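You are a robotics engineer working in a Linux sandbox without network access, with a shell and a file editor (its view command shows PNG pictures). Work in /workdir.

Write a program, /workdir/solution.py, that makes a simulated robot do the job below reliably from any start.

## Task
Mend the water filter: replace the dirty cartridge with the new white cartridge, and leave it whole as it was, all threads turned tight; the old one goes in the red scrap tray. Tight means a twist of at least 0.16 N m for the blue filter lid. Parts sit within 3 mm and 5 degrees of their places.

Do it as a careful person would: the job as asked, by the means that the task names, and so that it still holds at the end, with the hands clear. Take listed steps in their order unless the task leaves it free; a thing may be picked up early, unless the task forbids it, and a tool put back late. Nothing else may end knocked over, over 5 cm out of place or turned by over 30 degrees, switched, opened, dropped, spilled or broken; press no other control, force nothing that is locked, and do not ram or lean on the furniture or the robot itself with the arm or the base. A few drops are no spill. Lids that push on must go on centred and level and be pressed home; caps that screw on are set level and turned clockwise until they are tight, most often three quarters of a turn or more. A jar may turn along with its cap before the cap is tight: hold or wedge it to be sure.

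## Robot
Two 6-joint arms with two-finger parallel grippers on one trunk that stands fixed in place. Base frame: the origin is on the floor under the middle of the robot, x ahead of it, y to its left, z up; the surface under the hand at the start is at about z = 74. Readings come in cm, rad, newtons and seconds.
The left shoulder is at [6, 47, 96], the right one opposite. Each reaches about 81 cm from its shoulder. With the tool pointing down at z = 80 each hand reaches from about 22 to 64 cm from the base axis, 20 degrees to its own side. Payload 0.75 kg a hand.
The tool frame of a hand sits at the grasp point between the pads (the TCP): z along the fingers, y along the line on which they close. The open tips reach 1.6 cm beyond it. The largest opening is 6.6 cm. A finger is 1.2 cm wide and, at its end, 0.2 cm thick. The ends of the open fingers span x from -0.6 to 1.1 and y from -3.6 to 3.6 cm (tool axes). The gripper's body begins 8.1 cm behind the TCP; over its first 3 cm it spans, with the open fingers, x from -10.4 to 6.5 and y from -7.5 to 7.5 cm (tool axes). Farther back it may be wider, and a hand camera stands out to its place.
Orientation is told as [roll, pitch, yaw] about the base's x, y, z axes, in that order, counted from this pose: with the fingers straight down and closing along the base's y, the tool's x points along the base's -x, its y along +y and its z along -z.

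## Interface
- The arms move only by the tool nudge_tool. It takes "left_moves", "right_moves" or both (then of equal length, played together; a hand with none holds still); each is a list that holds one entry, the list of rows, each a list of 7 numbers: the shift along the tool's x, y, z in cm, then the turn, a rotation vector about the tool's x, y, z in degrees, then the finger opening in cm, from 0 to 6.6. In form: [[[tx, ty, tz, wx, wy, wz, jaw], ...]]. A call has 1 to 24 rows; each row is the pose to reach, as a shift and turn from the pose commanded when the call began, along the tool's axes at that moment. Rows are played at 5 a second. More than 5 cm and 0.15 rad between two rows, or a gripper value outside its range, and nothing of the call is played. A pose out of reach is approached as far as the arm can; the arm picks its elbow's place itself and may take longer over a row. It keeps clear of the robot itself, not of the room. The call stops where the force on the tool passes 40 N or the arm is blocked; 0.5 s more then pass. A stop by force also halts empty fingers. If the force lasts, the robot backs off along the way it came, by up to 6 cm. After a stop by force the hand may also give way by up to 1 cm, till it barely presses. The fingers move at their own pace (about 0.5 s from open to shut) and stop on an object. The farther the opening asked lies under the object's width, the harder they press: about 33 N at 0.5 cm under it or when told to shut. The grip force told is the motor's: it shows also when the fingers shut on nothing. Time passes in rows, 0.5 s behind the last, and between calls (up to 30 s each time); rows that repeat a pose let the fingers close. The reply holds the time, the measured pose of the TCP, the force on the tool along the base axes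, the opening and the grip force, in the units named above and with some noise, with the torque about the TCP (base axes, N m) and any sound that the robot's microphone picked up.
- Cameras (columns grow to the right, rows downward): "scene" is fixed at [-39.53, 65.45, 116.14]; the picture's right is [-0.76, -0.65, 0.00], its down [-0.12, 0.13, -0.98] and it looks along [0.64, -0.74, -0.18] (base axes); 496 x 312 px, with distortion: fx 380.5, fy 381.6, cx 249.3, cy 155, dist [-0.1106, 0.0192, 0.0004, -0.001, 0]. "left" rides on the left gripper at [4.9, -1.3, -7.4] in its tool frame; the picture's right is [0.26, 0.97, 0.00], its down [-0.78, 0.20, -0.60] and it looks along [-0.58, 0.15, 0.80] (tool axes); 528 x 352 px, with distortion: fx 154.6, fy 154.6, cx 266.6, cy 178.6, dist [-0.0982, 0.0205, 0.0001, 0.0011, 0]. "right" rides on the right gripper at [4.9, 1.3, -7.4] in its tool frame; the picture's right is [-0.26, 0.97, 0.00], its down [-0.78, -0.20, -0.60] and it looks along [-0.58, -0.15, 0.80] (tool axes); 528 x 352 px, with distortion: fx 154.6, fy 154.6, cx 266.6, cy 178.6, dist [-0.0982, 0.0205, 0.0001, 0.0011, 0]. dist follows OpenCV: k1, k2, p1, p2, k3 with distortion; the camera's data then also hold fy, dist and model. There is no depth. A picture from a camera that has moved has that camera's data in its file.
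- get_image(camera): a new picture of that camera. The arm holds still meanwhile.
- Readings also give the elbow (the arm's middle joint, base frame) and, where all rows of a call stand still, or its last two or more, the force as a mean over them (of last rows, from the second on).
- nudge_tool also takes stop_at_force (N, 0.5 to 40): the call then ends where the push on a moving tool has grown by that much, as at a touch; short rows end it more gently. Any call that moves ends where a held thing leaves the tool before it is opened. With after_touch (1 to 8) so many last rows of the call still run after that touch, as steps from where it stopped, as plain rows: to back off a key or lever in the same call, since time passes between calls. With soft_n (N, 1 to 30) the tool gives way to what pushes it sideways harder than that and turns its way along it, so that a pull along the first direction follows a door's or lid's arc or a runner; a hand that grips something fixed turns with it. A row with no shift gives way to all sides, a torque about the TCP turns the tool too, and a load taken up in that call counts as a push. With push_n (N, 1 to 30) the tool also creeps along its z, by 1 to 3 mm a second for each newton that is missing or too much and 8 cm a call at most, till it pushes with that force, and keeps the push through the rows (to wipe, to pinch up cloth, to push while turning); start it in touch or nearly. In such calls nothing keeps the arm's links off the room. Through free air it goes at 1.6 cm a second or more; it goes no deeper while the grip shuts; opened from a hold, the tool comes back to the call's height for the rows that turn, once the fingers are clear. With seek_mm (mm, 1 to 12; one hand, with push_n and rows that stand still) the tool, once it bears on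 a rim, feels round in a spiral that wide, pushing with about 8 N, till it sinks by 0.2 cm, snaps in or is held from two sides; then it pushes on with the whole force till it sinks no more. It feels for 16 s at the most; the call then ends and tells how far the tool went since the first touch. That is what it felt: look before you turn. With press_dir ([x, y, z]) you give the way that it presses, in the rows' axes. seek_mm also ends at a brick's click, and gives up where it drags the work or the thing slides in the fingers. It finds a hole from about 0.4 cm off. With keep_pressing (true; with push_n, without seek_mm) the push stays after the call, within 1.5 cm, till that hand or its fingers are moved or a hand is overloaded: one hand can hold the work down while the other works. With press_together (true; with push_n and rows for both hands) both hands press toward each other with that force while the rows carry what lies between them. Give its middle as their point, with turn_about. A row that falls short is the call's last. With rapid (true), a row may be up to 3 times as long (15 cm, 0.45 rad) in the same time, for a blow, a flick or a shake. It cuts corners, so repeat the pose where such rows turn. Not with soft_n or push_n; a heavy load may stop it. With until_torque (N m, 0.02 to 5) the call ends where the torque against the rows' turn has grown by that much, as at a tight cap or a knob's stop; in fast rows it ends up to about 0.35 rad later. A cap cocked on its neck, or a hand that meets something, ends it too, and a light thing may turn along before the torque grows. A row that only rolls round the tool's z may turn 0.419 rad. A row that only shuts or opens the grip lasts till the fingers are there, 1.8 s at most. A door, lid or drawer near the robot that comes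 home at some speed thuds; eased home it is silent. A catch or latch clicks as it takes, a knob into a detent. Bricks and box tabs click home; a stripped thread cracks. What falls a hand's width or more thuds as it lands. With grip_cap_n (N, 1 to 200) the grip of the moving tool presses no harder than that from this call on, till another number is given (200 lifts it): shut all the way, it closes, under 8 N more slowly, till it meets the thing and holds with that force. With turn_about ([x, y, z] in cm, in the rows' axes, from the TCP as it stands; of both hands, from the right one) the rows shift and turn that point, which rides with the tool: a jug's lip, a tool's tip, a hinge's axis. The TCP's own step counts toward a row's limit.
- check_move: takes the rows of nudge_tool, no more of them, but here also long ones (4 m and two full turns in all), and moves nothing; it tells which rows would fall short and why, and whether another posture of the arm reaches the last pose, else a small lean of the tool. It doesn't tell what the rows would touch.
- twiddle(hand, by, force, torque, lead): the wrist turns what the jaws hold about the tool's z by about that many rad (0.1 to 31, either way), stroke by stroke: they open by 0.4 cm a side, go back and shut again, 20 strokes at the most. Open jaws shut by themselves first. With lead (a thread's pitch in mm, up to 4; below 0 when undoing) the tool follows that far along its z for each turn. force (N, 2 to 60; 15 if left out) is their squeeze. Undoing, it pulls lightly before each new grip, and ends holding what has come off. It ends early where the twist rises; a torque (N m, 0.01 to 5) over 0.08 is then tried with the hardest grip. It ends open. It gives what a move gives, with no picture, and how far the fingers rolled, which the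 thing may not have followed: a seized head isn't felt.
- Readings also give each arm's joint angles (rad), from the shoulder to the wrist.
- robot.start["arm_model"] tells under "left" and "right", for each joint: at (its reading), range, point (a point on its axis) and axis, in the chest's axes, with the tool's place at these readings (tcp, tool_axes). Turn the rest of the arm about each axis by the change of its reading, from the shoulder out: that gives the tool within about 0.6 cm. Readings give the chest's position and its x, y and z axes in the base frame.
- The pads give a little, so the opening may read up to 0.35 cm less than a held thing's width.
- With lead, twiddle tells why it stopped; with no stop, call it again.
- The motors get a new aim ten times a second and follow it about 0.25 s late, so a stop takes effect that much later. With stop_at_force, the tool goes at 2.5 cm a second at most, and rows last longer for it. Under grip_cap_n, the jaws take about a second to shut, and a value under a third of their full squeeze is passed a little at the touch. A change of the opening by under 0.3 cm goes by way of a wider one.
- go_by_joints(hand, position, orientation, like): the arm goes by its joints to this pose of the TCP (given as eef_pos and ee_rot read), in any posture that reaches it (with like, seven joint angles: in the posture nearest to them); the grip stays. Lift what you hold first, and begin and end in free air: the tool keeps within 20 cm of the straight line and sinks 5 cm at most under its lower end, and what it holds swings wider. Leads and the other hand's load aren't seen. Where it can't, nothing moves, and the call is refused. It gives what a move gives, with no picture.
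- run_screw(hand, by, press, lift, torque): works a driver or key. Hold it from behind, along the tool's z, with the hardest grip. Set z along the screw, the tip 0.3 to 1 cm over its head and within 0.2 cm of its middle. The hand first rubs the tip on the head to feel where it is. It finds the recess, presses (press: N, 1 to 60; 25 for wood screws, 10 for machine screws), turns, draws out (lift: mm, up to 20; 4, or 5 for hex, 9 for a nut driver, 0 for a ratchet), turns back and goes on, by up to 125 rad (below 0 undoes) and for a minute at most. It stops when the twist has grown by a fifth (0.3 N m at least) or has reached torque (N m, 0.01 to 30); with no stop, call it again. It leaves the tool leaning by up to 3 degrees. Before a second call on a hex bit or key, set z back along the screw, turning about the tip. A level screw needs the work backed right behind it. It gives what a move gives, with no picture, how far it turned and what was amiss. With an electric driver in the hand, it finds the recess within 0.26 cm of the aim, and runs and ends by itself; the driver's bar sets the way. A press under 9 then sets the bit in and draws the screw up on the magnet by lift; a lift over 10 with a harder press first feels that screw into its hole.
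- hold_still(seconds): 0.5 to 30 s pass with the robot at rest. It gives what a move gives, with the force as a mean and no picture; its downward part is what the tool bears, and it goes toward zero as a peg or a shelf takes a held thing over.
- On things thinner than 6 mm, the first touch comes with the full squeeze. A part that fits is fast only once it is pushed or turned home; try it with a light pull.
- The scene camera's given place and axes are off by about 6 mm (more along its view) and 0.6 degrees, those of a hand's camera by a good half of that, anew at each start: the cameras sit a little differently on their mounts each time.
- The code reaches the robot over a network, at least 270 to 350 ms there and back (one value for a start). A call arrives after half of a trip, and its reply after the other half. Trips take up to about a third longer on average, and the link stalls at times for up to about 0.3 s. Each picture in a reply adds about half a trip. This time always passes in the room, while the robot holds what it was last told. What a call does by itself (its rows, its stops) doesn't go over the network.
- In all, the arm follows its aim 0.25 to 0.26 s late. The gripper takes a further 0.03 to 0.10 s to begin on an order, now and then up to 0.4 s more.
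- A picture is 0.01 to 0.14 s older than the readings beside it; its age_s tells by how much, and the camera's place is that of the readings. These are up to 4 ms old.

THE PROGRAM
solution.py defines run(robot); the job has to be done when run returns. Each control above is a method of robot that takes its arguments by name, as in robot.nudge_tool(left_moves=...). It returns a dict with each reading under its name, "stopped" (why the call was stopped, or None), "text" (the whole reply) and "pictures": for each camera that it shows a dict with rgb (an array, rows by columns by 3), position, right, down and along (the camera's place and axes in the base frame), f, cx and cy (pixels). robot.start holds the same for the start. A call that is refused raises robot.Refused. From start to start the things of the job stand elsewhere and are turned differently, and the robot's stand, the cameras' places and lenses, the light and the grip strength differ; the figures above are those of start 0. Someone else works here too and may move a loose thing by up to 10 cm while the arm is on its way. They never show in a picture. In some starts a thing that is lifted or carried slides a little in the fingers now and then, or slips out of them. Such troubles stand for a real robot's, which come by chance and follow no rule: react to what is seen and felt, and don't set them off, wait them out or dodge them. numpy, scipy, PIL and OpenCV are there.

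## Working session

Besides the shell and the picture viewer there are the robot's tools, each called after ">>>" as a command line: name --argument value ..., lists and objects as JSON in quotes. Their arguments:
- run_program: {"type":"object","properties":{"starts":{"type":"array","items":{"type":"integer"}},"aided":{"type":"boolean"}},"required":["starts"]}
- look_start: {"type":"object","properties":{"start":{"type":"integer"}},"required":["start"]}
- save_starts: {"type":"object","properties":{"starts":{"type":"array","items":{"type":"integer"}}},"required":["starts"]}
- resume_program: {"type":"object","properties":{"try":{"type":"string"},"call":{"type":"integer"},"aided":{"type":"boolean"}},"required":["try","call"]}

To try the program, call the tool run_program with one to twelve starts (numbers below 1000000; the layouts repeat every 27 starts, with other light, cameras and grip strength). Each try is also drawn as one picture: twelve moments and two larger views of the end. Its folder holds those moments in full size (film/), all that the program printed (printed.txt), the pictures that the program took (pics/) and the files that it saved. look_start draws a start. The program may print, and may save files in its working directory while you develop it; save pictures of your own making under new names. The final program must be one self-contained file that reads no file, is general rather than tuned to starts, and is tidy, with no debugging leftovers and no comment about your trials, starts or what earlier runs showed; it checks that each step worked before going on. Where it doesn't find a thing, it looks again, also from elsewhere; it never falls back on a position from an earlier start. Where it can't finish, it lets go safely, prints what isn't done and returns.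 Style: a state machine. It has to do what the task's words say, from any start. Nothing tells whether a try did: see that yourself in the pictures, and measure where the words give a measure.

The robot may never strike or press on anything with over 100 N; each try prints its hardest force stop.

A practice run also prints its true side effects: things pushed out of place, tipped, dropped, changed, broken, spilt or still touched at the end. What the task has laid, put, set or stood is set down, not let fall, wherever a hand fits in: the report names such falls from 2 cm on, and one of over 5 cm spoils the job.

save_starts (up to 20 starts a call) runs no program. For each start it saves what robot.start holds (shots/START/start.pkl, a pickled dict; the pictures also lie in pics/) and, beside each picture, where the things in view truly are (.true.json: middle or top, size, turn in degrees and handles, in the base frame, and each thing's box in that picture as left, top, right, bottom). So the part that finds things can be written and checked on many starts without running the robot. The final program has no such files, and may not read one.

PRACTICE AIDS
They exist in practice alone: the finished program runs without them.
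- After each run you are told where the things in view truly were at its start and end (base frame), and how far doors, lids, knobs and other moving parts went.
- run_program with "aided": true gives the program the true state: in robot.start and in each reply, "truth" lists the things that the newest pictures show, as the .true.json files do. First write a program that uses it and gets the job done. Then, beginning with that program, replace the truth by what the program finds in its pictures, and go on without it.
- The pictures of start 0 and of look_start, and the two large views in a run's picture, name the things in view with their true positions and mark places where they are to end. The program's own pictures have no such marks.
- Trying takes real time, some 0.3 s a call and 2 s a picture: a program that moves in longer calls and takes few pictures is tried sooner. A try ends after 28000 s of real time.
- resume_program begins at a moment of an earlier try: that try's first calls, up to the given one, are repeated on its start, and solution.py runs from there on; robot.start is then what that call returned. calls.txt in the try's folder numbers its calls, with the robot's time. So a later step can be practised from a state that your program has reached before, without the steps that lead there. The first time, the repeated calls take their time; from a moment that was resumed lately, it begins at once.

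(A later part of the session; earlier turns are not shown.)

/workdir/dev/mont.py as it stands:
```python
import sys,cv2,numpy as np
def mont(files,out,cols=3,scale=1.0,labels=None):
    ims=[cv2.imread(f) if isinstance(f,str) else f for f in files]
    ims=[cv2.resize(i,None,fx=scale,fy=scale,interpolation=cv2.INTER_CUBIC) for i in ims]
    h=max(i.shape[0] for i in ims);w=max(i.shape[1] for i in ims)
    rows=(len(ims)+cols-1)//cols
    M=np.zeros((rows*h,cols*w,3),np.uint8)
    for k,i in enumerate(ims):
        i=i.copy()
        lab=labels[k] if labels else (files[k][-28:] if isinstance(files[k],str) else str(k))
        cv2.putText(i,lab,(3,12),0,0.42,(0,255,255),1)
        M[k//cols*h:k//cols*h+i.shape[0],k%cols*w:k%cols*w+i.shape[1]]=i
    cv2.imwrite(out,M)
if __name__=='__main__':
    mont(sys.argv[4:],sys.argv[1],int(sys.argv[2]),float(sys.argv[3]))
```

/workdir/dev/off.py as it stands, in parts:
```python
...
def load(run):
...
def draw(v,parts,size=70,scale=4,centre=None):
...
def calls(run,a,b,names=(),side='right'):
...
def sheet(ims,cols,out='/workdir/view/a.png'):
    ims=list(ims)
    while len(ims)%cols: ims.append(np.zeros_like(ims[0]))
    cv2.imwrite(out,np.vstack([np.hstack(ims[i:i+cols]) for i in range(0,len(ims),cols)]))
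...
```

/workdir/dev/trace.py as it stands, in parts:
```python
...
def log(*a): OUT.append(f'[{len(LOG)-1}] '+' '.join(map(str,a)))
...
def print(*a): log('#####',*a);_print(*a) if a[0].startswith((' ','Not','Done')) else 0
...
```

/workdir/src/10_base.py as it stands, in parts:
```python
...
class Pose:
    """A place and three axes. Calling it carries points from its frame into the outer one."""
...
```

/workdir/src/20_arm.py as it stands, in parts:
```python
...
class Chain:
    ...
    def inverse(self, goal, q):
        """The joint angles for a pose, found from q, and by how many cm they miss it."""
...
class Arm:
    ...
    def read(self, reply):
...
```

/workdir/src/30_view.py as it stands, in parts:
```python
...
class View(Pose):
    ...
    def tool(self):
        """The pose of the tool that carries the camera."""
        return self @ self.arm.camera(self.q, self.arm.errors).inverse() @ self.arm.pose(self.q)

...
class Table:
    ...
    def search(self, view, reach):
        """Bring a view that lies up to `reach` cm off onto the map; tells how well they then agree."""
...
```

```bash
cd /workdir && cat > /tmp/t.py <<'E'
exec(open('/workdir/dev/off.py').read())
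L,J,V=calls('016_start47',250,262,['lid','housing'])
L,J,V=calls('016_start48',298,308,['lid','housing'])
L,J,V=calls('016_start41',322,331,['lid','housing'])
E
python3 /tmp/t.py | sed 's/  */ /g; s/\[ /[/g; s/array//' | cut -c1-220
```

```text
250 nudge 402.2 {} (3, ([1.28, 0.23, 3.34, 0.77, 0.95, -0.7 , 0. ])) [49.34 -15.4 94.34] y-3 l18.5 F[1.5, -0.1, 2.5] T-0.07 j5.73 [([49.7, -15.4, 95.4], -83.0, 5), ([49.5, -15.3, 80.5], -83.0, 0)]
251 nudge 403.4 {} (2, ([0.38, 0.09, 0.76, 0.54, 0.59, -0.85, 0. ])) [49.28 -15.4 93.46] y-2 l18.3 F[0.2, 0.1, 2.6] T-0.05 j5.73 [([49.6, -15.4, 94.6], -83.0, 4), ([49.5, -15.3, 80.5], -83.0, 0)]
252 nudge 404.6 {} (2, ([0.3 , 0.09, 0.63, -0.07, 0.31, -0.21, 0. ])) [49.24 -15.35 92.76] y-2 l18.1 F[1.3, 1.0, 4.0] T-0.08 j5.73 [([49.6, -15.4, 93.9], -82.0, 4), ([49.5, -15.3, 80.5], -83.0, 0)]
253 nudge 405.8 {} (2, ([0.28, 0.05, 0.67, -0.09, 0.12, 0.53, 0. ])) [49.2 -15.31 92.04] y-2 l17.8 F[-1.2, -0.1, 2.3] T-0.04 j5.73 [([49.6, -15.3, 93.1], -83.0, 4), ([49.5, -15.3, 80.5], -83.0, 0)]
254 nudge 406.8 {} (1, ([0.04, -0.03, 0.26, -0.17, -0.11, 0.05, 0. ])) [49.13 -15.2 91.68] y-2 l17.7 F[1.4, 1.0, 2.8] T-0.08 j5.73 [([49.5, -15.2, 92.8], -83.0, 4), ([49.5, -15.3, 80.5], -83.0, 0)]
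255 nudge 408.2 {} (3, ([0.41, -0.09, 1.39, 0.29, 0.01, -0.08, 0. ])) [49.2 -15.26 90.32] y-2 l17.5 F[0.9, 0.1, 2.6] T-0.07 j5.73 [([49.6, -15.3, 91.4], -82.0, 3), ([49.5, -15.3, 80.5], -83.0, 0)]
256 nudge 409.5 {} (2, ([0.23, -0.02, 0.73, 0.24, -0.25, 0.05, 0. ])) [49.31 -15.44 89.88] y-3 l18.2 F[-0.4, 0.4, 5.7] T-0.08 j5.73 [([49.7, -15.4, 91.0], -83.0, 3), ([49.5, -15.3, 80.5], -83.0, 0)]
257 nudge 410.7 {} (2, ([0.29, 0.15, 0.52, -0.09, 0.23, -0.53, 0. ])) [49.43 -15.39 89.7 ] y-2 l18.4 F[1.9, -0.7, 10.0] T-0.07 j5.73 [([49.9, -15.4, 90.8], -82.0, 0), ([49.5, -15.3, 80.5], -83.0, 0)]
258 nudge 412.0 {} (2, ([0.34, 0.08, 0.41, 0.05, 0.42, 0.27, 0. ])) [49.53 -15.37 89.53] y-2 l18.9 F[2.6, 0.3, 11.2] T0.01 j5.73 [([50.2, -15.4, 90.7], -82.0, 4), ([49.5, -15.3, 80.5], -83.0, 0)]
259 nudge 413.6 {} (4, ([-0.26, 0. , -0.76, 0. , 0. , 0. , 6.6 ])) [48.96 -15.51 88.68] y-2 l17.0 F[-5.3, -5.7, -0.4] T0.07 j6.60 [([43.1, -1.7, 77.4], 150.0, 88), ([49.5, -15.3, 80.5], -83.0, 0)]
260 nudge 416.2 {} (9, ([-2.98, -0.47, -8.88, -0.43, -0.72, 0.54, 6.6 ])) [48.89 -15.37 95.92] y-2 l16.4 F[1.4, 1.3, -4.9] T0.04 j6.60 [([40.4, 0.8, 77.0], 150.0, 90), ([49.5, -15.3, 80.5], -83.0, 0)]
261 nudge 417.4 {} (2, ([-0.41, -0.21, -1.05, -0.71, -0.73, 1.04, 6.6 ])) [48.88 -15.33 97.06] y-2 l16.9 F[2.3, 2.0, -3.4] T0.04 j6.60 [([40.4, 0.8, 77.0], 150.0, 90), ([49.5, -15.3, 80.5], -83.0, 0)]
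262 nudge 418.9 {} (3, ([0. , 0. , 0. , 0. , 0. , 0. , 6.6])) [48.92 -15.33 97.15] y-2 l16.9 F[2.2, 3.1, -4.0] T0.04 j6.60 [([40.4, 0.8, 77.0], 150.0, 90), ([49.5, -15.3, 80.5], -83.0, 0)]
298 nudge 494.1 {} (2, ([0.25, -0.07, 0.61, 0.15, 0.13, -0.34, 0. ])) [48.41 -14.76 92.93] y84 l16.5 F[2.0, 1.8, 3.3] T0.02 j5.80 [([48.1, -14.7, 93.9], -118.0, 2), ([47.8, -14.8, 80.5], -118.0, 0)]
299 nudge 495.3 {} (2, ([0.2 , -0.01, 0.49, -0.05, 0.04, 0.2 , 0. ])) [48.44 -14.81 92.35] y84 l16.4 F[2.8, 1.1, 3.5] T0.03 j5.80 [([48.1, -14.7, 93.4], -118.0, 2), ([47.8, -14.8, 80.5], -118.0, 0)]
300 nudge 496.7 {} (2, ([0.18, 0.04, 0.55, -0.07, -0.02, 0.47, 0. ])) [48.4 -14.83 91.89] y83 l16.2 F[1.4, 0.6, 4.2] T0.04 j5.80 [([48.1, -14.7, 92.9], -118.0, 2), ([47.8, -14.8, 80.5], -118.0, 0)]
301 nudge 498.4 {} (4, ([0.46, -0.09, 1.26, 0.03, -0.13, -0.11, 0. ])) [48.39 -14.67 90.5 ] y83 l16.1 F[2.3, 0.2, 2.3] T0.07 j5.80 [([48.1, -14.6, 91.5], -118.0, 2), ([47.8, -14.8, 80.5], -118.0, 0)]
302 nudge 499.7 {} (2, ([0.3 , -0.08, 0.41, 0.17, -0.32, 0.08, 0. ])) [48.31 -14.75 89.89] y84 l16.7 F[3.8, 3.0, 5.8] T0.04 j5.80 [([48.0, -14.7, 90.9], -118.0, 2), ([47.8, -14.8, 80.5], -118.0, 0)]
303 nudge 501.0 {} (2, ([0.45, -0.05, 0.97, -0.06, 0.67, 0.46, 0. ])) [48.38 -14.65 89.7 ] y83 l17.1 F[4.2, 2.5, 14.5] T0.18 j5.80 [([48.1, -14.5, 90.8], -118.0, 1), ([47.8, -14.8, 80.5], -118.0, 0)]
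304 nudge 502.7 {} (4, ([-0.24, -0.01, -0.76, 0. , 0. , 0. , 6.6 ])) [48.17 -14.97 89.18] y83 l16.0 F[-1.3, 0.5, 0.8] T-0.08 j6.60 [([48.1, -14.5, 90.7], -118.0, 3), ([47.8, -14.8, 80.5], -118.0, 0)]
305 nudge 505.2 {} (8, ([-3.11, 0.94, -8.32, 0.08, -0.72, -1.45, 6.6 ])) [48.17 -15.08 95.78] y83 l15.0 F[-0.6, -0.5, -5.7] T-0.05 j6.60 [([46.9, -17.4, 91.5], -129.0, 38), ([47.8, -14.8, 80.5], -118.0, 0)]
306 nudge 506.4 {} (2, ([-0.55, 0.19, -1.23, 0.99, -1.1 , -0.95, 6.6 ])) [48.17 -15.05 97.19] y83 l15.7 F[-0.5, -0.2, -4.7] T-0.07 j6.60 [([46.9, -17.4, 91.5], -129.0, 38), ([47.8, -14.8, 80.5], -118.0, 0)]
307 nudge 507.9 {} (3, ([0. , 0. , 0. , 0. , 0. , 0. , 6.6])) [48.2 -15.02 97.28] y83 l15.8 F[1.1, 0.5, -5.9] T-0.06 j6.60 [([46.9, -17.4, 91.5], -129.0, 38), ([47.8, -14.8, 80.5], -118.0, 0)]
308 get_i None {'camera': 'right'} None [48.2 -15.02 97.28] y83 l15.8 FNone T-0.06 j6.60 [([46.9, -17.4, 91.5], -129.0, 38), ([47.8, -14.8, 80.5], -118.0, 0)]
322 nudge 527.8 {} (2, ([-0.05, 0.04, 0.51, 0.07, -0.14, -0.28, 0. ])) [49.07 -15.32 92.13] y2 l14.4 F[-0.5, 0.1, 2.7] T-0.07 j5.70 [([49.5, -15.7, 93.3], -122.0, 1), ([49.1, -15.9, 80.5], -121.0, 0)]
323 nudge 529.1 {} (2, ([0.21, -0.07, 0.36, 0.33, 0.68, -0.11, 0. ])) [49.08 -15.43 91.67] y2 l14.0 F[1.5, 0.9, 2.9] T-0.04 j5.70 [([49.5, -15.8, 92.8], -122.0, 1), ([49.1, -15.9, 80.5], -121.0, 0)]
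324 nudge 530.5 {} (3, ([0.65, -0.02, 1.45, 0.15, 0.53, 0.39, 0. ])) [48.82 -15.62 90.24] y1 l13.3 F[1.5, 1.4, 3.1] T0.00 j5.70 [([49.2, -16.0, 91.4], -122.0, 2), ([49.1, -15.9, 80.5], -121.0, 0)]
325 nudge 531.6 {} (1, ([-0.36, 0.27, -0.21, -0.52, -0.79, -0.46, 0. ])) [48.86 -15.54 90.08] y2 l13.4 F[-2.5, -1.8, 1.3] T0.01 j5.70 [([49.3, -15.9, 91.2], -122.0, 1), ([49.1, -15.9, 80.5], -121.0, 0)]
326 nudge 532.7 {} (1, ([-0.11, 0.04, -0.23, 0.16, -0.16, 0.08, 0. ])) [48.94 -15.55 90.14] y2 l13.6 F[-7.4, -6.5, -1.1] T0.06 j5.70 [([49.4, -15.9, 91.3], -122.0, 1), ([49.1, -15.9, 80.5], -121.0, 0)]
327 nudge 533.8 {} (1, ([-0.09, 0.12, -0.18, -0.19, -0.12, 0.09, 0. ])) [49.01 -15.4 90.44] y2 l13.6 F[-7.5, -7.4, -0.7] T0.01 j5.70 [([49.4, -15.7, 91.6], -122.0, 1), ([49.1, -15.9, 80.5], -121.0, 0)]
328 nudge 535.1 {} (2, ([0.21, -0.03, 0.53, -0.14, -0.12, 0.1 , 0. ])) [49.18 -15.23 90.23] y2 l14.2 F[1.8, 2.7, 2.8] T0.00 j5.70 [([49.6, -15.6, 91.4], -122.0, 1), ([49.1, -15.9, 80.5], -121.0, 0)]
329 nudge 536.8 {} (2, ([0.38, -0.16, 0.62, 0.45, 0.54, -0.1 , 0. ])) [48.84 -15.42 89.48] y2 l13.5 F[-5.0, -2.6, 1.5] T0.05 j5.70 [([49.2, -15.8, 90.6], -122.0, 0), ([49.1, -15.8, 80.5], -121.0, 0)]
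330 nudge 540.1 {} (12, ([-2.97, -0.57, -12.39, -0.81, -0.95, 0.76, 0. ])) [48.68 -15.43 100.68] y2 l13.5 F[0.4, 0.6, -3.7] T0.00 j5.70 [([49.0, -15.9, 101.8], -122.0, 0), ([48.5, -16.4, 80.5], -121.0, 0)]
331 nudge 542.1 {} (6, ([3.31, 8.82, -0.01, -7.5 , 0.21, -33.84, 0. ])) [45.11 -7.16 101.94] y36 l14.8 F[-8.9, -9.1, -5.3] T0.00 j5.70 [([45.5, -7.4, 102.5], -88.0, 1), ([48.5, -16.4, 80.5], -121.0, 0)]
```

```bash
cd /workdir && cat > dev/lidset.py <<'E'
import pickle,sys,os,re,numpy as np
for run in sys.argv[1:]:
    txt=open(run+'/dev.txt').read()
    m=re.search(r'\[(\d+)\] ##### set_lid',txt)
    if not m: continue
    L=pickle.load(open(f'{run}/log.pkl','rb'));out=[];tr={};seen=False
    for i in range(int(m.group(1)),len(L)):
        n,k,o,s=L[i];tr.update({t['name']:t for t in o.get('truth',[])})
        if 'clock' not in o: continue
        l,h=tr['blue filter lid'],tr['water filter housing'];d=np.subtract(l['centre'],h['centre'])
        if s['right'][1]=='lid' and np.hypot(*d[:2])<1.5 and l['centre'][2]<91.6: seen=True
        if seen:
            out.append('%s(%.1f,%.1f) %.1f t%d F%.0f%s'%('' if s['right'][1] else 'FREE',d[0],d[1],l['centre'][2],l['tilt'],o['right_ft_force'][2],' STOP' if o['stopped'] else ''))
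            if sum('FREE' in x for x in out)>1: break
    print(os.path.basename(run),i,' | '.join(out[-6:]))
E
python3 dev/lidset.py runs/013* runs/014* runs/015* runs/016*
```

```text
013_start11 253 (0.2,0.0) 91.5 t1 F2 | (0.1,0.1) 91.4 t1 F2 | (0.1,0.2) 90.9 t1 F2 | (0.0,0.0) 90.6 t0 F13 | FREE(0.0,0.0) 90.6 t0 F3 | FREE(0.0,0.0) 90.6 t0 F-3
013_start3 259 (0.1,0.0) 91.3 t1 F2 | (0.0,0.0) 90.6 t0 F7 | (0.0,0.0) 90.6 t0 F20 | FREE(0.0,0.0) 90.6 t0 F0 | FREE(0.0,0.0) 90.6 t0 F-5
014_start31 313 (0.0,0.0) 90.6 t0 F6 | (0.0,0.0) 90.6 t0 F2 | (0.0,0.0) 90.6 t0 F3 | (0.0,0.0) 90.7 t0 F4 | FREE(0.1,0.0) 90.7 t1 F2 | FREE(0.0,0.0) 90.6 t0 F-0
014_start32 285 (0.2,-0.1) 91.4 t1 F-2 | (0.1,0.0) 90.9 t1 F2 | (0.0,0.0) 90.6 t0 F10 | (0.0,0.0) 90.6 t0 F11 | FREE(0.0,0.0) 90.6 t0 F7 | FREE(0.0,0.0) 90.6 t0 F6
015_start34 308 (0.2,0.1) 91.5 t1 F-4 | (0.2,0.1) 91.0 t1 F1 | (0.2,0.1) 90.9 t2 F5 | (0.2,0.2) 90.9 t1 F11 | FREE(0.0,0.4) 90.7 t2 F-2 | FREE(0.0,0.4) 90.7 t2 F-4
015_start36 275 (0.2,0.0) 91.0 t1 F0 | (0.0,0.0) 90.6 t0 F13 | FREE(0.0,0.0) 90.6 t0 F-1 | FREE(0.0,0.0) 90.6 t0 F-4
015_start37 275 (0.1,0.0) 91.3 t1 F2 | (0.1,-0.1) 90.7 t0 F-0 | (0.0,0.0) 90.6 t0 F14 | FREE(0.0,0.0) 90.6 t0 F-3 | FREE(0.0,0.0) 90.6 t0 F-3
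015_start38 242 (0.2,0.0) 91.2 t1 F2 | (0.2,0.1) 90.9 t1 F8 | (0.3,0.1) 90.8 t1 F10 | FREE(0.0,0.0) 90.6 t0 F-2 | FREE(0.0,0.0) 90.6 t0 F-2
015_start39 248 (0.0,0.1) 91.5 t1 F2 | (0.0,0.0) 90.6 t0 F2 | (0.0,0.0) 90.6 t0 F17 | FREE(0.0,0.0) 90.6 t0 F-3 | FREE(0.0,0.0) 90.6 t0 F-5
015_start40 293 (0.0,0.1) 90.9 t2 F3 | (0.1,-0.1) 90.9 t1 F-4 | (0.0,0.0) 90.6 t0 F-1 | (0.0,0.0) 90.6 t0 F15 | FREE(0.0,0.0) 90.6 t0 F-1 | FREE(0.0,0.0) 90.6 t0 F-4
015_start41 329 
015_start42 288 
015_start43 245 (0.2,0.0) 91.5 t1 F3 | (0.2,-0.1) 91.0 t1 F3 | (0.0,0.0) 90.6 t0 F10 | (0.0,0.0) 90.6 t0 F17 | FREE(0.0,0.0) 90.6 t0 F1 | FREE(0.0,0.0) 90.6 t0 F-3
015_start44 284 (0.2,0.1) 91.3 t1 F3 | (0.2,0.1) 90.9 t1 F5 | (0.3,0.1) 90.8 t1 F11 | FREE(0.0,0.0) 90.6 t0 F-1 STOP | FREE(0.0,0.0) 90.6 t0 F-4
016_start34 338 
016_start36 299 (0.1,0.1) 91.2 t2 F3 | (0.1,0.1) 90.9 t2 F7 | (0.3,0.2) 90.8 t0 F13 | FREE(0.0,0.0) 90.6 t0 F-2 | FREE(0.0,0.0) 90.6 t0 F-5
016_start40 306 (0.1,-0.1) 91.4 t4 F2 | (0.1,-0.2) 91.0 t3 F8 | (0.4,-0.2) 90.8 t1 F12 | FREE(0.0,0.0) 90.6 t0 F-0 | FREE(0.0,0.0) 90.6 t0 F-5
016_start41 352 (0.2,0.2) 91.2 t4 F1 | (0.2,0.2) 91.1 t4 F2 | (0.2,0.1) 91.0 t3 F3 | (0.3,0.1) 90.9 t2 F8 | FREE(0.5,0.1) 90.7 t3 F-1 | FREE(0.5,0.1) 90.7 t3 F-4
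016_start42 287 (-0.1,0.1) 91.2 t2 F-1 | (0.0,0.1) 91.2 t2 F-3 | (0.0,0.2) 90.9 t2 F6 | (0.0,0.4) 90.8 t1 F12 | FREE(0.2,0.4) 90.7 t3 F-1 | FREE(0.1,0.4) 90.7 t3 F-4
016_start44 304 (0.0,0.0) 91.0 t4 F6 | (0.4,0.0) 90.8 t1 F12 | FREE(0.0,0.0) 90.6 t0 F-1 | FREE(0.0,0.0) 90.6 t0 F-5
016_start45 276 (0.1,-0.1) 91.5 t3 F4 | (0.0,0.0) 91.3 t3 F3 | (-0.1,0.1) 90.7 t2 F6 | (0.0,0.0) 90.6 t0 F16 | FREE(0.0,0.0) 90.6 t0 F-0 | FREE(0.0,0.0) 90.6 t0 F-6
016_start46 305 (0.1,0.0) 91.4 t2 F3 | (0.1,0.0) 90.9 t2 F6 | (0.3,0.0) 90.8 t1 F8 | (0.4,0.0) 90.7 t3 F12 | FREE(0.4,0.0) 90.7 t3 F-0 | FREE(0.4,0.0) 90.7 t3 F-4
016_start47 260 (0.1,0.0) 91.4 t3 F3 | (0.2,-0.1) 91.0 t3 F6 | (0.4,-0.1) 90.8 t0 F10 | (0.7,-0.1) 90.7 t4 F11 | FREE(-6.4,13.6) 77.4 t88 F-0 | FREE(-9.1,16.1) 77.0 t90 F-5
016_start48 305 (0.3,0.2) 91.5 t2 F2 | (0.2,0.1) 90.9 t2 F6 | (0.3,0.3) 90.8 t1 F14 | FREE(0.3,0.3) 90.7 t3 F1 | FREE(-0.9,-2.6) 91.5 t38 F-6
016_start49 283 (0.2,-0.1) 91.2 t1 F3 | (0.2,-0.1) 90.9 t1 F8 | (0.4,-0.2) 90.7 t3 F16 | FREE(-0.3,0.0) 90.8 t4 F-1 | FREE(0.0,0.0) 90.6 t0 F-6
016_start50 352 (0.0,0.0) 91.2 t4 F1 | (0.1,0.1) 91.2 t4 F-2 | (0.2,0.2) 91.0 t3 F7 | (0.3,0.1) 90.9 t2 F9 | FREE(0.3,0.2) 90.7 t3 F-0 | FREE(0.0,0.0) 90.6 t0 F-5
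```

```bash
cd /workdir && cat > /tmp/t.py <<'E'
exec(open('/workdir/dev/off.py').read())
L,J,V=calls('016_start50',168,178,['old cartridge'])
L,J,V=calls('016_start42',110,116,['lid'])
L,J,V=calls('016_start41',118,124,['lid'])
E
python3 /tmp/t.py | sed 's/  */ /g; s/\[ /[/g; s/array//' | cut -c1-220
```

```text
168 nudge 296.2 {} (1, ([0.29, 0.09, 0.49, 0.04, -0.02, -0.11, 6.6 ])) [48.59 -16.13 89.04] y36 l27.3 F[0.7, 1.1, 2.9] T0.03 j6.58 [([48.7, -16.0, 83.7], -102.0, 0)]
169 nudge 297.8 {} (3, ([0., 0., 0., 0., 0., 0., 0.])) [48.6 -16.12 89. ] y36 l27.4 F[0.2, -0.2, 6.5] T0.03 j3.71 [([48.7, -16.0, 83.7], -102.0, 0)]
170 nudge 299.6 {} (4, ([-2.29, 0.03, -3.7 , 0.01, -1.8 , 0.1 , 0. ])) [48.44 -16.27 90.75] y36 l26.5 F[-0.7, -0.3, -5.2] T-0.02 j3.67 [([48.8, -16.0, 83.7], -98.0, 0)]
171 nudge 300.9 {} (2, ([-0.54, 0.06, -0.61, -0.18, -0.92, 0.26, 0. ])) [48.49 -16.2 91.09] y36 l26.5 F[-1.9, -0.5, -7.6] T-0.01 j3.67 [([48.8, -15.9, 84.1], -98.0, 0)]
172 get_i None {'camera': 'right'} None [48.49 -16.2 91.09] y36 l26.5 FNone T-0.01 j3.67 [([48.8, -15.9, 84.1], -98.0, 0)]
173 nudge 303.4 {} (4, ([-0.92, 0. , -1.97, 0.09, 0.31, 0.06, 0. ])) [48.44 -16.2 93.48] y37 l27.2 F[-0.4, -0.4, -6.6] T-0.01 j3.67 [([48.8, -15.9, 86.5], -98.0, 0)]
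174 nudge 304.5 {} (1, ([-0.45, -0.15, -1.16, -0.26, -0.09, 0.05, 0. ])) [48.38 -16.29 94.73] y37 l27.2 F[0.4, 0.1, -5.5] T0.04 j3.67 [([48.7, -16.0, 87.7], -98.0, 0)]
175 get_i None {'camera': 'right'} None [48.38 -16.29 94.73] y37 l27.2 FNone T0.04 j3.67 [([48.7, -16.0, 87.7], -98.0, 0)]
176 nudge 306.6 {} (4, ([2.13, -0.05, 3.32, -0.13, 1.66, 0.16, 0. ])) [48.47 -16.28 93.55] y37 l28.2 F[0.4, 0.0, 3.6] T0.02 j3.67 [([48.9, -15.9, 86.5], -98.0, 1)]
177 nudge 307.9 {} (2, ([0.77, 0.04, 1.06, 0.26, 1.1 , 0.05, 0. ])) [48.46 -16.43 92.22] y36 l27.1 F[0.2, 0.9, 2.6] T0.02 j3.67 [([48.8, -16.1, 85.2], -98.0, 0)]
178 nudge 308.9 {} (1, ([-0.54, 0.19, -1.06, -0.25, -1.26, -0.45, 0. ])) [48.28 -16.31 92.05] y36 l27.0 F[6.0, 4.6, -0.5] T-0.05 j3.67 [([48.6, -16.0, 85.0], -98.0, 0)]
110 nudge 214.4 {} (3, ([0., 0., 0., 0., 0., 0., 0.])) [38.67 -11.9 89.63] y47 l14.4 F[0.2, -1.5, 0.1] T0.01 j5.72 [([38.5, -12.1, 90.7], -33.0, 0)]
111 nudge 216.1 {} (4, ([-0.52, 0.04, -2.4 , -0.03, 0.15, -0.04, 0. ])) [38.57 -11.94 91.64] y47 l13.9 F[0.6, -0.4, -5.4] T0.02 j5.70 [([38.4, -12.1, 92.7], -33.0, 0)]
112 get_i None {'camera': 'right'} None [38.57 -11.94 91.64] y47 l13.9 FNone T0.02 j5.70 [([38.4, -12.0, 91.1], -32.0, 2)]
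113 nudge 218.4 {} (3, ([-0.4 , 0.03, -1.79, -0.02, -0. , -0.03, 0. ])) [38.48 -11.89 93.51] y47 l13.9 F[0.2, -0.3, -4.5] T0.01 j5.70 [([38.3, -12.0, 93.0], -32.0, 2)]
114 get_i None {'camera': 'right'} None [38.48 -11.89 93.51] y47 l13.9 FNone T0.01 j5.70 [([38.3, -12.0, 93.0], -32.0, 2)]
115 nudge 221.2 {} (7, ([-0.96, 0.08, -4.42, -0.04, -0.02, 0.02, 0. ])) [38.47 -11.91 97.95] y47 l14.0 F[0.9, 0.0, -3.8] T0.02 j5.70 [([38.3, -12.0, 97.4], -32.0, 2)]
116 get_i None {'camera': 'right'} None [38.47 -11.91 97.95] y47 l14.0 FNone T0.02 j5.70 [([38.3, -12.0, 97.5], -32.0, 2)]
118 nudge 230.5 {} (1, ([0.18, 0.05, 0.53, -0.15, 0.09, 0.45, 6.6 ])) [48.84 -15.45 89.64] y37 l14.2 F[1.8, 1.2, 2.7] T0.01 j6.60 [([49.1, -15.9, 90.6], -82.0, 0)]
119 nudge 232.2 {} (3, ([0., 0., 0., 0., 0., 0., 0.])) [48.93 -15.55 89.57] y36 l14.2 F[-2.7, -1.8, 5.0] T0.01 j5.78 [([49.1, -15.9, 90.6], -82.0, 0)]
120 nudge 233.9 {} (4, ([-1.29, -0.14, -4.19, 0.11, -1.79, 0.15, 0. ])) [48.74 -15.59 91.26] y36 l13.2 F[-0.2, 0.7, -4.9] T-0.01 j5.90 [([49.0, -15.9, 91.7], -83.0, 2)]
121 nudge 235.2 {} (2, ([-0.36, -0.11, -0.83, 0.29, -0.92, -0.1 , 0. ])) [48.95 -15.55 92.18] y36 l13.9 F[1.0, 0.1, -5.3] T0.00 j5.75 [([49.2, -15.9, 91.8], -85.0, 1)]
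122 get_i None {'camera': 'right'} None [48.95 -15.55 92.18] y36 l13.9 FNone T0.00 j5.75 [([49.2, -15.9, 91.9], -85.0, 1)]
123 nudge 237.2 {} (2, ([-0.35, -0.05, -1.38, 0.03, 0.08, 0.05, 0. ])) [48.9 -15.61 93.59] y36 l14.0 F[0.9, -0.3, -5.6] T0.01 j5.75 [([49.2, -15.9, 93.3], -85.0, 1)]
124 get_i None {'camera': 'right'} None [48.9 -15.61 93.59] y36 l14.0 FNone T0.01 j5.75 [([49.2, -15.9, 93.3], -85.0, 1)]
```

```bash
cd /workdir && python3 dev/slides.py runs/013* runs/014* runs/015* | sed 's/  */ /g; s/\[ /[/g' | cut -c1-150
```

```text
013_start11 grip 26
 MOVED lid [99-100] [28.9 -11.7 78.2]->[30.4 -11.4 77.8] y-85.0
 MOVED lid [261-262] [43. -9.7 90.5]->[41.5 -9.9 90.9] y101.0
013_start14 grip 28
013_start3 grip 32
 MOVED lid [226-228] [44.9 -21.1 77.8]->[51.1 -26.9 77.8] y-161.0
 [242] lid slid [-0.04 -0. -0.67] tilt 0->1 t+6s move [-19.32 3.35 1.57] Fz1.9 j1.08
014_start28 grip 33
014_start29 grip 33
014_start31 grip 33
014_start32 grip 28
014_start33 grip 23
 MOVED lid [106-107] [49.1 -7.6 77.8]->[49.1 -9.7 77.8] y-175.0
014_start34 grip 32
 [123] lid slid [0.25 0.42 -1.39] tilt 0->2 t+21s move [-10.1 -22.04 -0.21] Fz0.4 j1.1
 [154] centring cap slid [0.02 -0.14 -0.45] tilt 1->0 t+4s move [-2.54 9.35 0.65] Fz-2.1 j1.24
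014_start35 grip 21
014_start36 grip 22
 [143] old cartridge slid at first [0.1 -0.01 -1.8 ] tilt 1 move [-0.06 0.04 9.91] []
 [157] old cartridge slid [-0.02 0.26 -0.48] tilt 1->1 t+27s move [-5.46 -12.35 0.06] Fz-0.3 j3.67
 [159] old cartridge slid [-0.4 0.65 -11.96] tilt 1->3 t+30s move [-4.85 18.47 -0.53] Fz3.3 j0.0
 MOVED old cartridge [159-160] [33. -30.9 80.2]->[26.6 -37.8 1.9] y-107.0
015_start34 grip 32
 [111] lid slid [0.36 0.46 -0.63] tilt 0->1 t+14s move [-6.94 -11.82 -0.27] Fz1.0 j1.1
 [291] lid slid [0.21 -0.22 -0.64] tilt 1->3 t+13s move [4.74 -6.53 -1.75] Fz3.4 j1.1
015_start36 grip 22
 [90] lid slid [1.35 0.6 -0.73] tilt 0->1 t+13s move [15.1 -4.33 0.25] Fz-5.3 j1.12
015_start37 grip 22
015_start38 grip 33
015_start39 grip 33
015_start40 grip 27
 [170] new cartridge slid at first [0.09 0. -1.55] tilt 1 move [0.05 0.08 2.15] []
015_start41 grip 27
 [290] lid slid [-0.82 -0.58 -2.75] tilt 1->1 t+3s move [0.25 0.3 1.35] Fz-2.1 j0.0
 [302] lid slid [-25.16 63.96 -88.68] tilt 0->127 t+6s move [-0.06 -0.06 17.18] Fz2.1 j0.0
 MOVED lid [302-303] [11.3 54.5 8.9]->[48. 68.3 3. ] y-148.0
 MOVED lid [303-304] [48. 68.3 3. ]->[61.1 76.5 3. ] y-148.0
 MOVED lid [304-306] [61.1 76.5 3. ]->[63.8 78.2 3. ] y-148.0
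015_start42 grip 24
 [212] centring cap slid [0.04 0.23 -16.98] tilt 2->0 t+4s move [0.17 -0.11 14.37] Fz-4.0 j0.0
 [251] lid slid [-0.13 0.09 -1.39] tilt 0->3 t+4s move [-0.2 -0.09 17.5 ] Fz-4.1 j1.1
 [254] lid slid [-8.44 15.71 -17.42] tilt 2->86 t+10s move [-3.08 12.68 -1.09] Fz3.1 j0.0
 MOVED lid [254-255] [26.9 12. 77.6]->[40.6 22.4 77.1] y-115.0
015_start43 grip 33
015_start44 grip 33
 [115] centring cap slid [-0. -0.16 -0.43] tilt 0->1 t+6s move [-13.36 15.88 0.43] Fz-3.2 j1.23
```

```bash
cd /workdir && grep -B8 -A3 "does not sit" runs/016_start50/dev.txt | sed 's/  */ /g; s/\[ /[/g; s/ cartridge//; s/centring //' | cut -c1-170; cat > /tmp/t.py <<'E'
exec(open('/workdir/dev/off.py').read())
L,J,V=calls('016_start34',271,277,['centring cap','cap holder'])
L,J,V=calls('016_start48',43,51,['housing'])
L,J,V=calls('016_start50',40,47,['housing'])
L,J,V=calls('016_start41',225,229,[],'left')
for i in range(225,230): print(L[i][2].get('left_joint angles'))
E
python3 /tmp/t.py | sed 's/  */ /g; s/\[ /[/g; s/array//' | cut -c1-220
```

```text
[226] check_hold new [44.65 -12.66 90.97] y-30 t1.6 | err [0.03 0.21 0.06] y16.0 t1 hold [0.06 -0.18 11.19] l36.1 [0.9]
[226] find housing [48.63 -15.94 74. ] y80 t0.0 | err [-0.07 0.06 -0. ] y-101.0 t0 [0.99]
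[229] check_hold new [48.77 -16.05 89.83] y-31 t0.1 | err [-0.03 0.06 0.13] y15.0 t1 hold [0.08 -0.15 11.18] l35.9 [0.93]
[234] lower n3 gap -0.11 r [48.66 -16.05 97.17] y36 l36.1 Fz3 Tz0.02 j3.71 new[48.7, -16.0, 92.0] y16.0 t1
[240] lower n6 gap -0.23 r [48.63 -16.08 89.85] y36 l36.3 Fz3 Tz0.02 j3.71 new[48.7, -15.9, 84.7] y16.0 t1
[243] lower n3 gap 0.73 r [48.8 -16.05 88.91] y36 l36.9 Fz10 Tz0.04 j3.71 new[48.8, -15.9, 83.7] y16.0 t1
[247] release n4 r [48.37 -15.69 92.92] y37 l35.6 Fz-5 Tz-0.03 j6.61
[248] measure new [47.98 -16.21 78.01] y-31 t2.1 | err [-0.71 -0.07 0.4 ] y16.0 t0 [0.53, 0.57]
[248] ##### the new does not sit in its place
[248] ##### insert_new
[252] find new [48.91 -16.15 77.6 ] y-0 t0.0 | err [0.01 0.05 -0. ] y16.0 t0 [0.16, 0.17, 0.16]
[256] lower n2 gap 0.02 r [48.86 -16.28 89.82] y36 l27.8 Fz4 Tz-0.01 j6.61 
271 get_i None {'camera': 'right'} None [44.59 1.84 82.37] y92 l17.0 FNone T0.05 j6.61 [([45.0, 2.1, 76.6], -44.0, 0), ([45.1, 2.2, 75.1], -90.0, 0)]
272 nudge 441.8 {} (5, ([1.72, 0.27, 4.28, -0.31, 0.37, 0.41, 3.75])) [44.45 1.67 77.95] y92 l16.6 F[0.6, 1.8, 3.7] T0.06 j3.71 [([45.4, 1.8, 77.3], -45.0, 47), ([44.9, 2.2, 75.1], -90.0, 0)]
273 nudge 443.0 {} (1, ([-0.74, -0.33, -1.47, 0.91, -1.22, -0.16, 3.75])) [44.2 1.58 77.47] y92 l16.7 F[7.8, 8.5, -1.3] T0.02 j3.71 [([45.2, 1.7, 77.2], -49.0, 55), ([44.4, 2.2, 75.1], -91.0, 0)]
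274 nudge 444.2 {} (2, ([-0.58, -0.43, -1.13, 0.88, -0.6 , 0.09, 3.75])) [44.35 1.49 77.51] y92 l16.7 F[5.4, 6.6, -3.8] T0.01 j3.71 [([45.1, 1.9, 77.0], -58.0, 47), ([44.3, 2.2, 75.1], -91.0, 0)]
275 nudge 445.4 {} (2, ([-0.58, -0.21, -0.96, 0.62, -0.48, -0.21, 3.75])) [44.51 1.6 78.52] y92 l17.0 F[4.3, 3.5, -3.8] T-0.02 j3.71 [([44.9, 2.1, 76.9], -54.0, 31), ([44.3, 2.2, 75.1], -91.0, 0)]
276 nudge 447.1 {} (3, ([0., 0., 0., 0., 0., 0., 0.])) [44.57 1.64 78.78] y92 l17.0 F[-1.4, -1.2, -0.8] T-0.02 j2.86 [([45.1, 2.1, 77.2], -58.0, 41), ([44.3, 2.2, 75.1], -91.0, 0)]
277 nudge 449.2 {} (3, ([0., 0., 0., 0., 0., 0., 3.])) [44.63 1.74 78.89] y92 l17.4 F[10.1, 11.7, -2.8] T-0.03 j3.04 [([44.9, 2.3, 76.6], -48.0, 0), ([44.6, 2.3, 75.1], -92.0, 0)]
43 nudge 81.5 {} (1, ([-0.33, -0.02, -0.39, 0.13, -0.58, 0.01, 6.6 ])) [52.31 -11.79 90.07] y37 l25.6 F[4.3, 2.8, -3.3] T0.01 j6.60 [([52.2, -11.5, 80.5], -118.0, 0)]
44 nudge 83.3 {} (3, ([0., 0., 0., 0., 0., 0., 0.])) [52.22 -11.68 90.17] y37 l25.8 F[3.6, 2.7, -2.7] T-0.10 j5.77 [([52.2, -11.5, 80.5], -118.0, 0)]
45 nudge 85.0 {} (4, ([-0.47, 0.19, -1.08, -0.14, 0.08, -0.15, 0. ])) [51.84 -11.87 90.15] y37 l24.2 F[-4.3, -2.8, -8.6] T0.00 j5.77 [([51.8, -11.7, 80.5], -118.0, 0)]
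46 nudge 86.7 {} (4, ([-0.93, 0.07, -0.94, -0.01, -1.72, 0.25, 0. ])) [52.03 -11.92 90.49] y37 l24.3 F[-2.9, -1.7, -15.4] T-0.04 j5.77 [([52.0, -11.7, 80.8], -118.0, 0)]
47 nudge 88.2 {} (3, ([-0.61, 0.17, -0.66, 0.01, -1.48, -0.23, 0. ])) [52.48 -11.7 90.81] y37 l25.8 F[10.5, 7.5, -14.5] T-0.02 j5.77 [([52.6, -11.3, 81.1], -118.0, 2)]
48 nudge 91.5 {} (12, ([5.2 , -0.38, -2.72, 0.34, 0.11, 0.1 , 0. ])) [48.15 -14.78 90.18] y37 l25.4 F[24.9, 16.5, -14.4] T0.01 j5.77 [([48.1, -14.6, 80.5], -118.0, 0)]
49 nudge 93.1 {} (2, ([0.04, 0.06, -0.86, 0.17, -0.33, 0.39, 0. ])) [47.85 -15.01 90.18] y37 l25.2 F[0.6, 0.7, -1.6] T-0.06 j5.77 [([47.8, -14.8, 80.5], -118.0, 0)]
50 nudge 94.3 {} (2, ([0.88, -0.25, 1.71, 0.25, 1.31, 0.16, 0. ])) [47.9 -14.97 90.14] y37 l25.5 F[-8.8, -8.5, 16.4] T0.09 j5.77 [([47.8, -14.8, 80.5], -118.0, 0)]
51 nudge 96.1 {} (4, ([-0.34, -0. , -0.72, 0. , 0. , 0. , 6.6 ])) [47.77 -15.11 89.21] y37 l24.2 F[-7.1, -4.6, -1.4] T-0.03 j6.60 [([47.8, -14.8, 80.5], -118.0, 0)]
40 nudge 75.6 {} (3, ([0., 0., 0., 0., 0., 0., 0.])) [51.64 -13.32 90.01] y37 l25.7 F[1.2, 0.9, 7.1] T0.08 j5.77 [([51.6, -13.3, 80.5], -104.0, 0)]
41 nudge 77.2 {} (4, ([-1.36, 0.02, -2.41, -0.03, -1.4 , 0.06, 0. ])) [51.45 -13.42 90.03] y36 l24.9 F[2.6, 2.1, -8.1] T-0.05 j5.77 [([51.4, -13.4, 80.5], -104.0, 0)]
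42 nudge 78.8 {} (4, ([-0.69, -0.04, -0.99, -0.17, -0.8 , -0.14, 0. ])) [51.21 -13.58 90.05] y37 l23.8 F[-2.7, -2.1, -15.0] T0.02 j5.77 [([51.2, -13.6, 80.5], -104.0, 0)]
43 nudge 80.5 {} (4, ([-0.93, -0.02, -0.86, -0.14, -1.89, 0.49, 0. ])) [51.3 -13.46 90.3 ] y37 l24.1 F[-3.2, -1.5, -15.9] T0.00 j5.77 [([51.3, -13.4, 80.8], -104.0, 0)]
44 nudge 82.9 {} (8, ([3.41, -0.29, -2.11, 0.02, -0.9 , -0.32, 0. ])) [48.64 -15.52 90.02] y37 l24.9 F[17.4, 14.3, -12.7] T0.06 j5.77 [([48.6, -15.5, 80.5], -104.0, 0)]
45 nudge 84.2 {} (2, ([-0.19, -0.01, -0.85, 0.12, -1.15, 0.14, 0. ])) [48.6 -15.71 90.05] y36 l25.3 F[23.2, 17.2, -14.0] T-0.06 j5.74 [([48.6, -15.7, 80.6], -105.0, 0)]
46 nudge 85.7 {} (1, ([-0.17, 0.1 , -0.75, -0.22, -0.37, -0.53, 0. ])) [48.37 -15.83 90.03] y36 l25.2 F[2.7, 2.3, -2.4] T0.01 j5.74 [([48.4, -15.8, 80.5], -105.0, 0)]
47 nudge 86.9 {} (2, ([1.2 , -0.03, 1.83, 0.06, 1.68, -0.03, 0. ])) [48.46 -15.81 89.97] y36 l25.5 F[-6.9, -6.2, 20.2] T0.09 j5.74 [([48.4, -15.8, 80.5], -105.0, 0)]
225 nudge 383.6 {} (3, ([0. , 0. , 0. , 0. , 0. , 0. , 6.6])) [50.49 0.45 89.6 ] y-46 l27.7 F[5.7, -6.2, -2.7] T0.02 j6.60 []
226 get_i None {'camera': 'left'} None [50.49 0.45 89.6 ] y-46 l27.7 FNone T0.02 j6.60 []
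227 nudge 387.9 {} (12, ([-5.43, 0.49, -10.24, -0.14, 0.13, -0.25, 6.6 ])) [50.15 0.82 102.89] y-46 l28.9 F[-8.1, 9.6, -6.5] T0.00 j6.60 []
228 nudge 388.9 {} (1, ([-0.28, 0.05, -2.32, -0.04, -0.55, -0.02, 6.6 ])) [49.71 1.35 103.84] y-46 l28.8 F[14.8, -14.8, 6.2] T-0.01 j6.60 []
229 nudge 392.6 {} (14, ([32.95, 12.68, -18.92, -7.12, 29.15, -26.68, 6.6 ])) [33.99 37.91 104.46] y-18 l1.9 F[7.7, -2.9, 1.8] T0.05 j6.60 []
[0.822, 0.796, 0.0, 0.953, -0.014, 0.867, -0.056]
None
[0.82, 0.761, 0.0, 0.576, -0.014, 1.257, -0.058]
[0.82, 0.728, 0.0, 0.606, -0.014, 1.265, -0.058]
[0.316, -0.229, 0.0, 1.866, 0.003, 1.438, -0.075]
```

```bash
cd /workdir && grep -h "check_hold lid" runs/016_start4[78]/dev.txt | sed 's/  */ /g; s/\[ /[/g' | cut -c1-170; cat > /tmp/t.py <<'E'
exec(open('/workdir/dev/off.py').read())
ims=[]
for run,idx in (('016_start47',(243,249)),):
    L,J,V=load(run)
    print([i for i in V if not isinstance(i,str) and 235<i<255])
    for i in idx:
        v=V[i];h=L[i+1][3]['right'][2];P=v.tool()@Pose(*h).inverse()
        ims.append(draw(v,[(P(p.points),) for p in J.lid.parts],170,2))
sheet(ims,2)
E
python3 /tmp/t.py
```

```text
[98] check_hold lid [49.23 -15.34 89.37] y133 t2.5 | err [-0.26 0.08 -0.03] y-46.0 t0 hold [-0.09 0.04 2.76] l16.6 [0.69, 0.22, 0.3, 0.21, 0.7, 0.68]
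[101] check_hold lid [49.06 -15.41 93.88] y134 t2.9 | err [-0.2 0.12 0.07] y-46.0 t0 hold [-0.1 0.01 2.76] l16.8 [0.57, 0.24, 0.25, 0.22, 0.71, 0.72]
[104] check_hold lid [36.05 -16.7 77.8 ] y102 t1.0 | err [-0.2 0.06 0.2 ] y-77.0 t4 hold [-0.1 0.01 2.77] l16.9 [0.42, 0.29, 0.19, 0.17, 0.33, 0.61]
[243] check_hold lid [36.09 -16.83 76.66] y104 t3.3 | err [-0.19 0.08 0.05] y-75.0 t0 hold [-0.04 0.27 2.6 ] l16.9 [0.58, 0.38, 0.35, 0.29, 0.3, 0.41]
[246] check_hold lid [45.36 -7.64 94.76] y135 t1.2 | err [-0.27 0. 0.06] y-44.0 t3 hold [-0.05 0.18 2.6 ] l17.9 [0.61, 0.52, 0.22, 0.18, 0.62, 0.65]
[249] check_hold lid [49.47 -15.38 92.88] y97 t0.4 | err [-0.11 0.13 0.08] y-83.0 t4 hold [-0.05 0.22 2.59] l18.0 [0.49, 0.23, 0.3, 0.3, 0.33, 0.7]
[130] check_hold lid [47.98 -14.84 89.53] y106 t1.9 | err [0.17 -0.05 0.13] y-73.0 t0 hold [-0.11 -0.09 2.66] l15.7 [0.51, 0.22, 0.27, 0.24, 0.66, 0.67]
[133] check_hold lid [47.96 -14.81 94.01] y106 t1.6 | err [0.14 -0.04 0.21] y-73.0 t1 hold [-0.11 -0.12 2.66] l16.0 [0.55, 0.55, 0.24, 0.31, 0.7, 0.7]
[136] check_hold lid [36.43 -8.42 77.77] y31 t1.9 | err [0.23 0.25 0.37] y-150.0 t2 hold [-0.12 -0.08 2.66] l17.4 [0.65, 0.27, 0.37, 0.37, 0.42, 0.71]
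[288] check_hold lid [35.49 -9.63 76.34] y31 t2.3 | err [0.1 0.17 0.14] y-150.0 t0 hold [0.09 -0.12 2.67] l16.2 [0.38, 0.34, 0.11, 0.12, 0.69, 0.71]
[292] check_hold lid [44.29 -7.48 94.98] y16 t1.1 | err [0.06 0.04 0.18] y-164.0 t2 hold [0.1 -0.11 2.67] l17.5 [0.45, 0.35, 0.14, 0.13, 0.7, 0.75]
[295] check_hold lid [48.08 -14.7 93.07] y63 t1.2 | err [0.17 -0.18 0.27] y-117.0 t3 hold [0.09 -0.11 2.67] l16.5 [0.42, 0.23, 0.17, 0.18, 0.46, 0.75]
[243, 246, 249]
```

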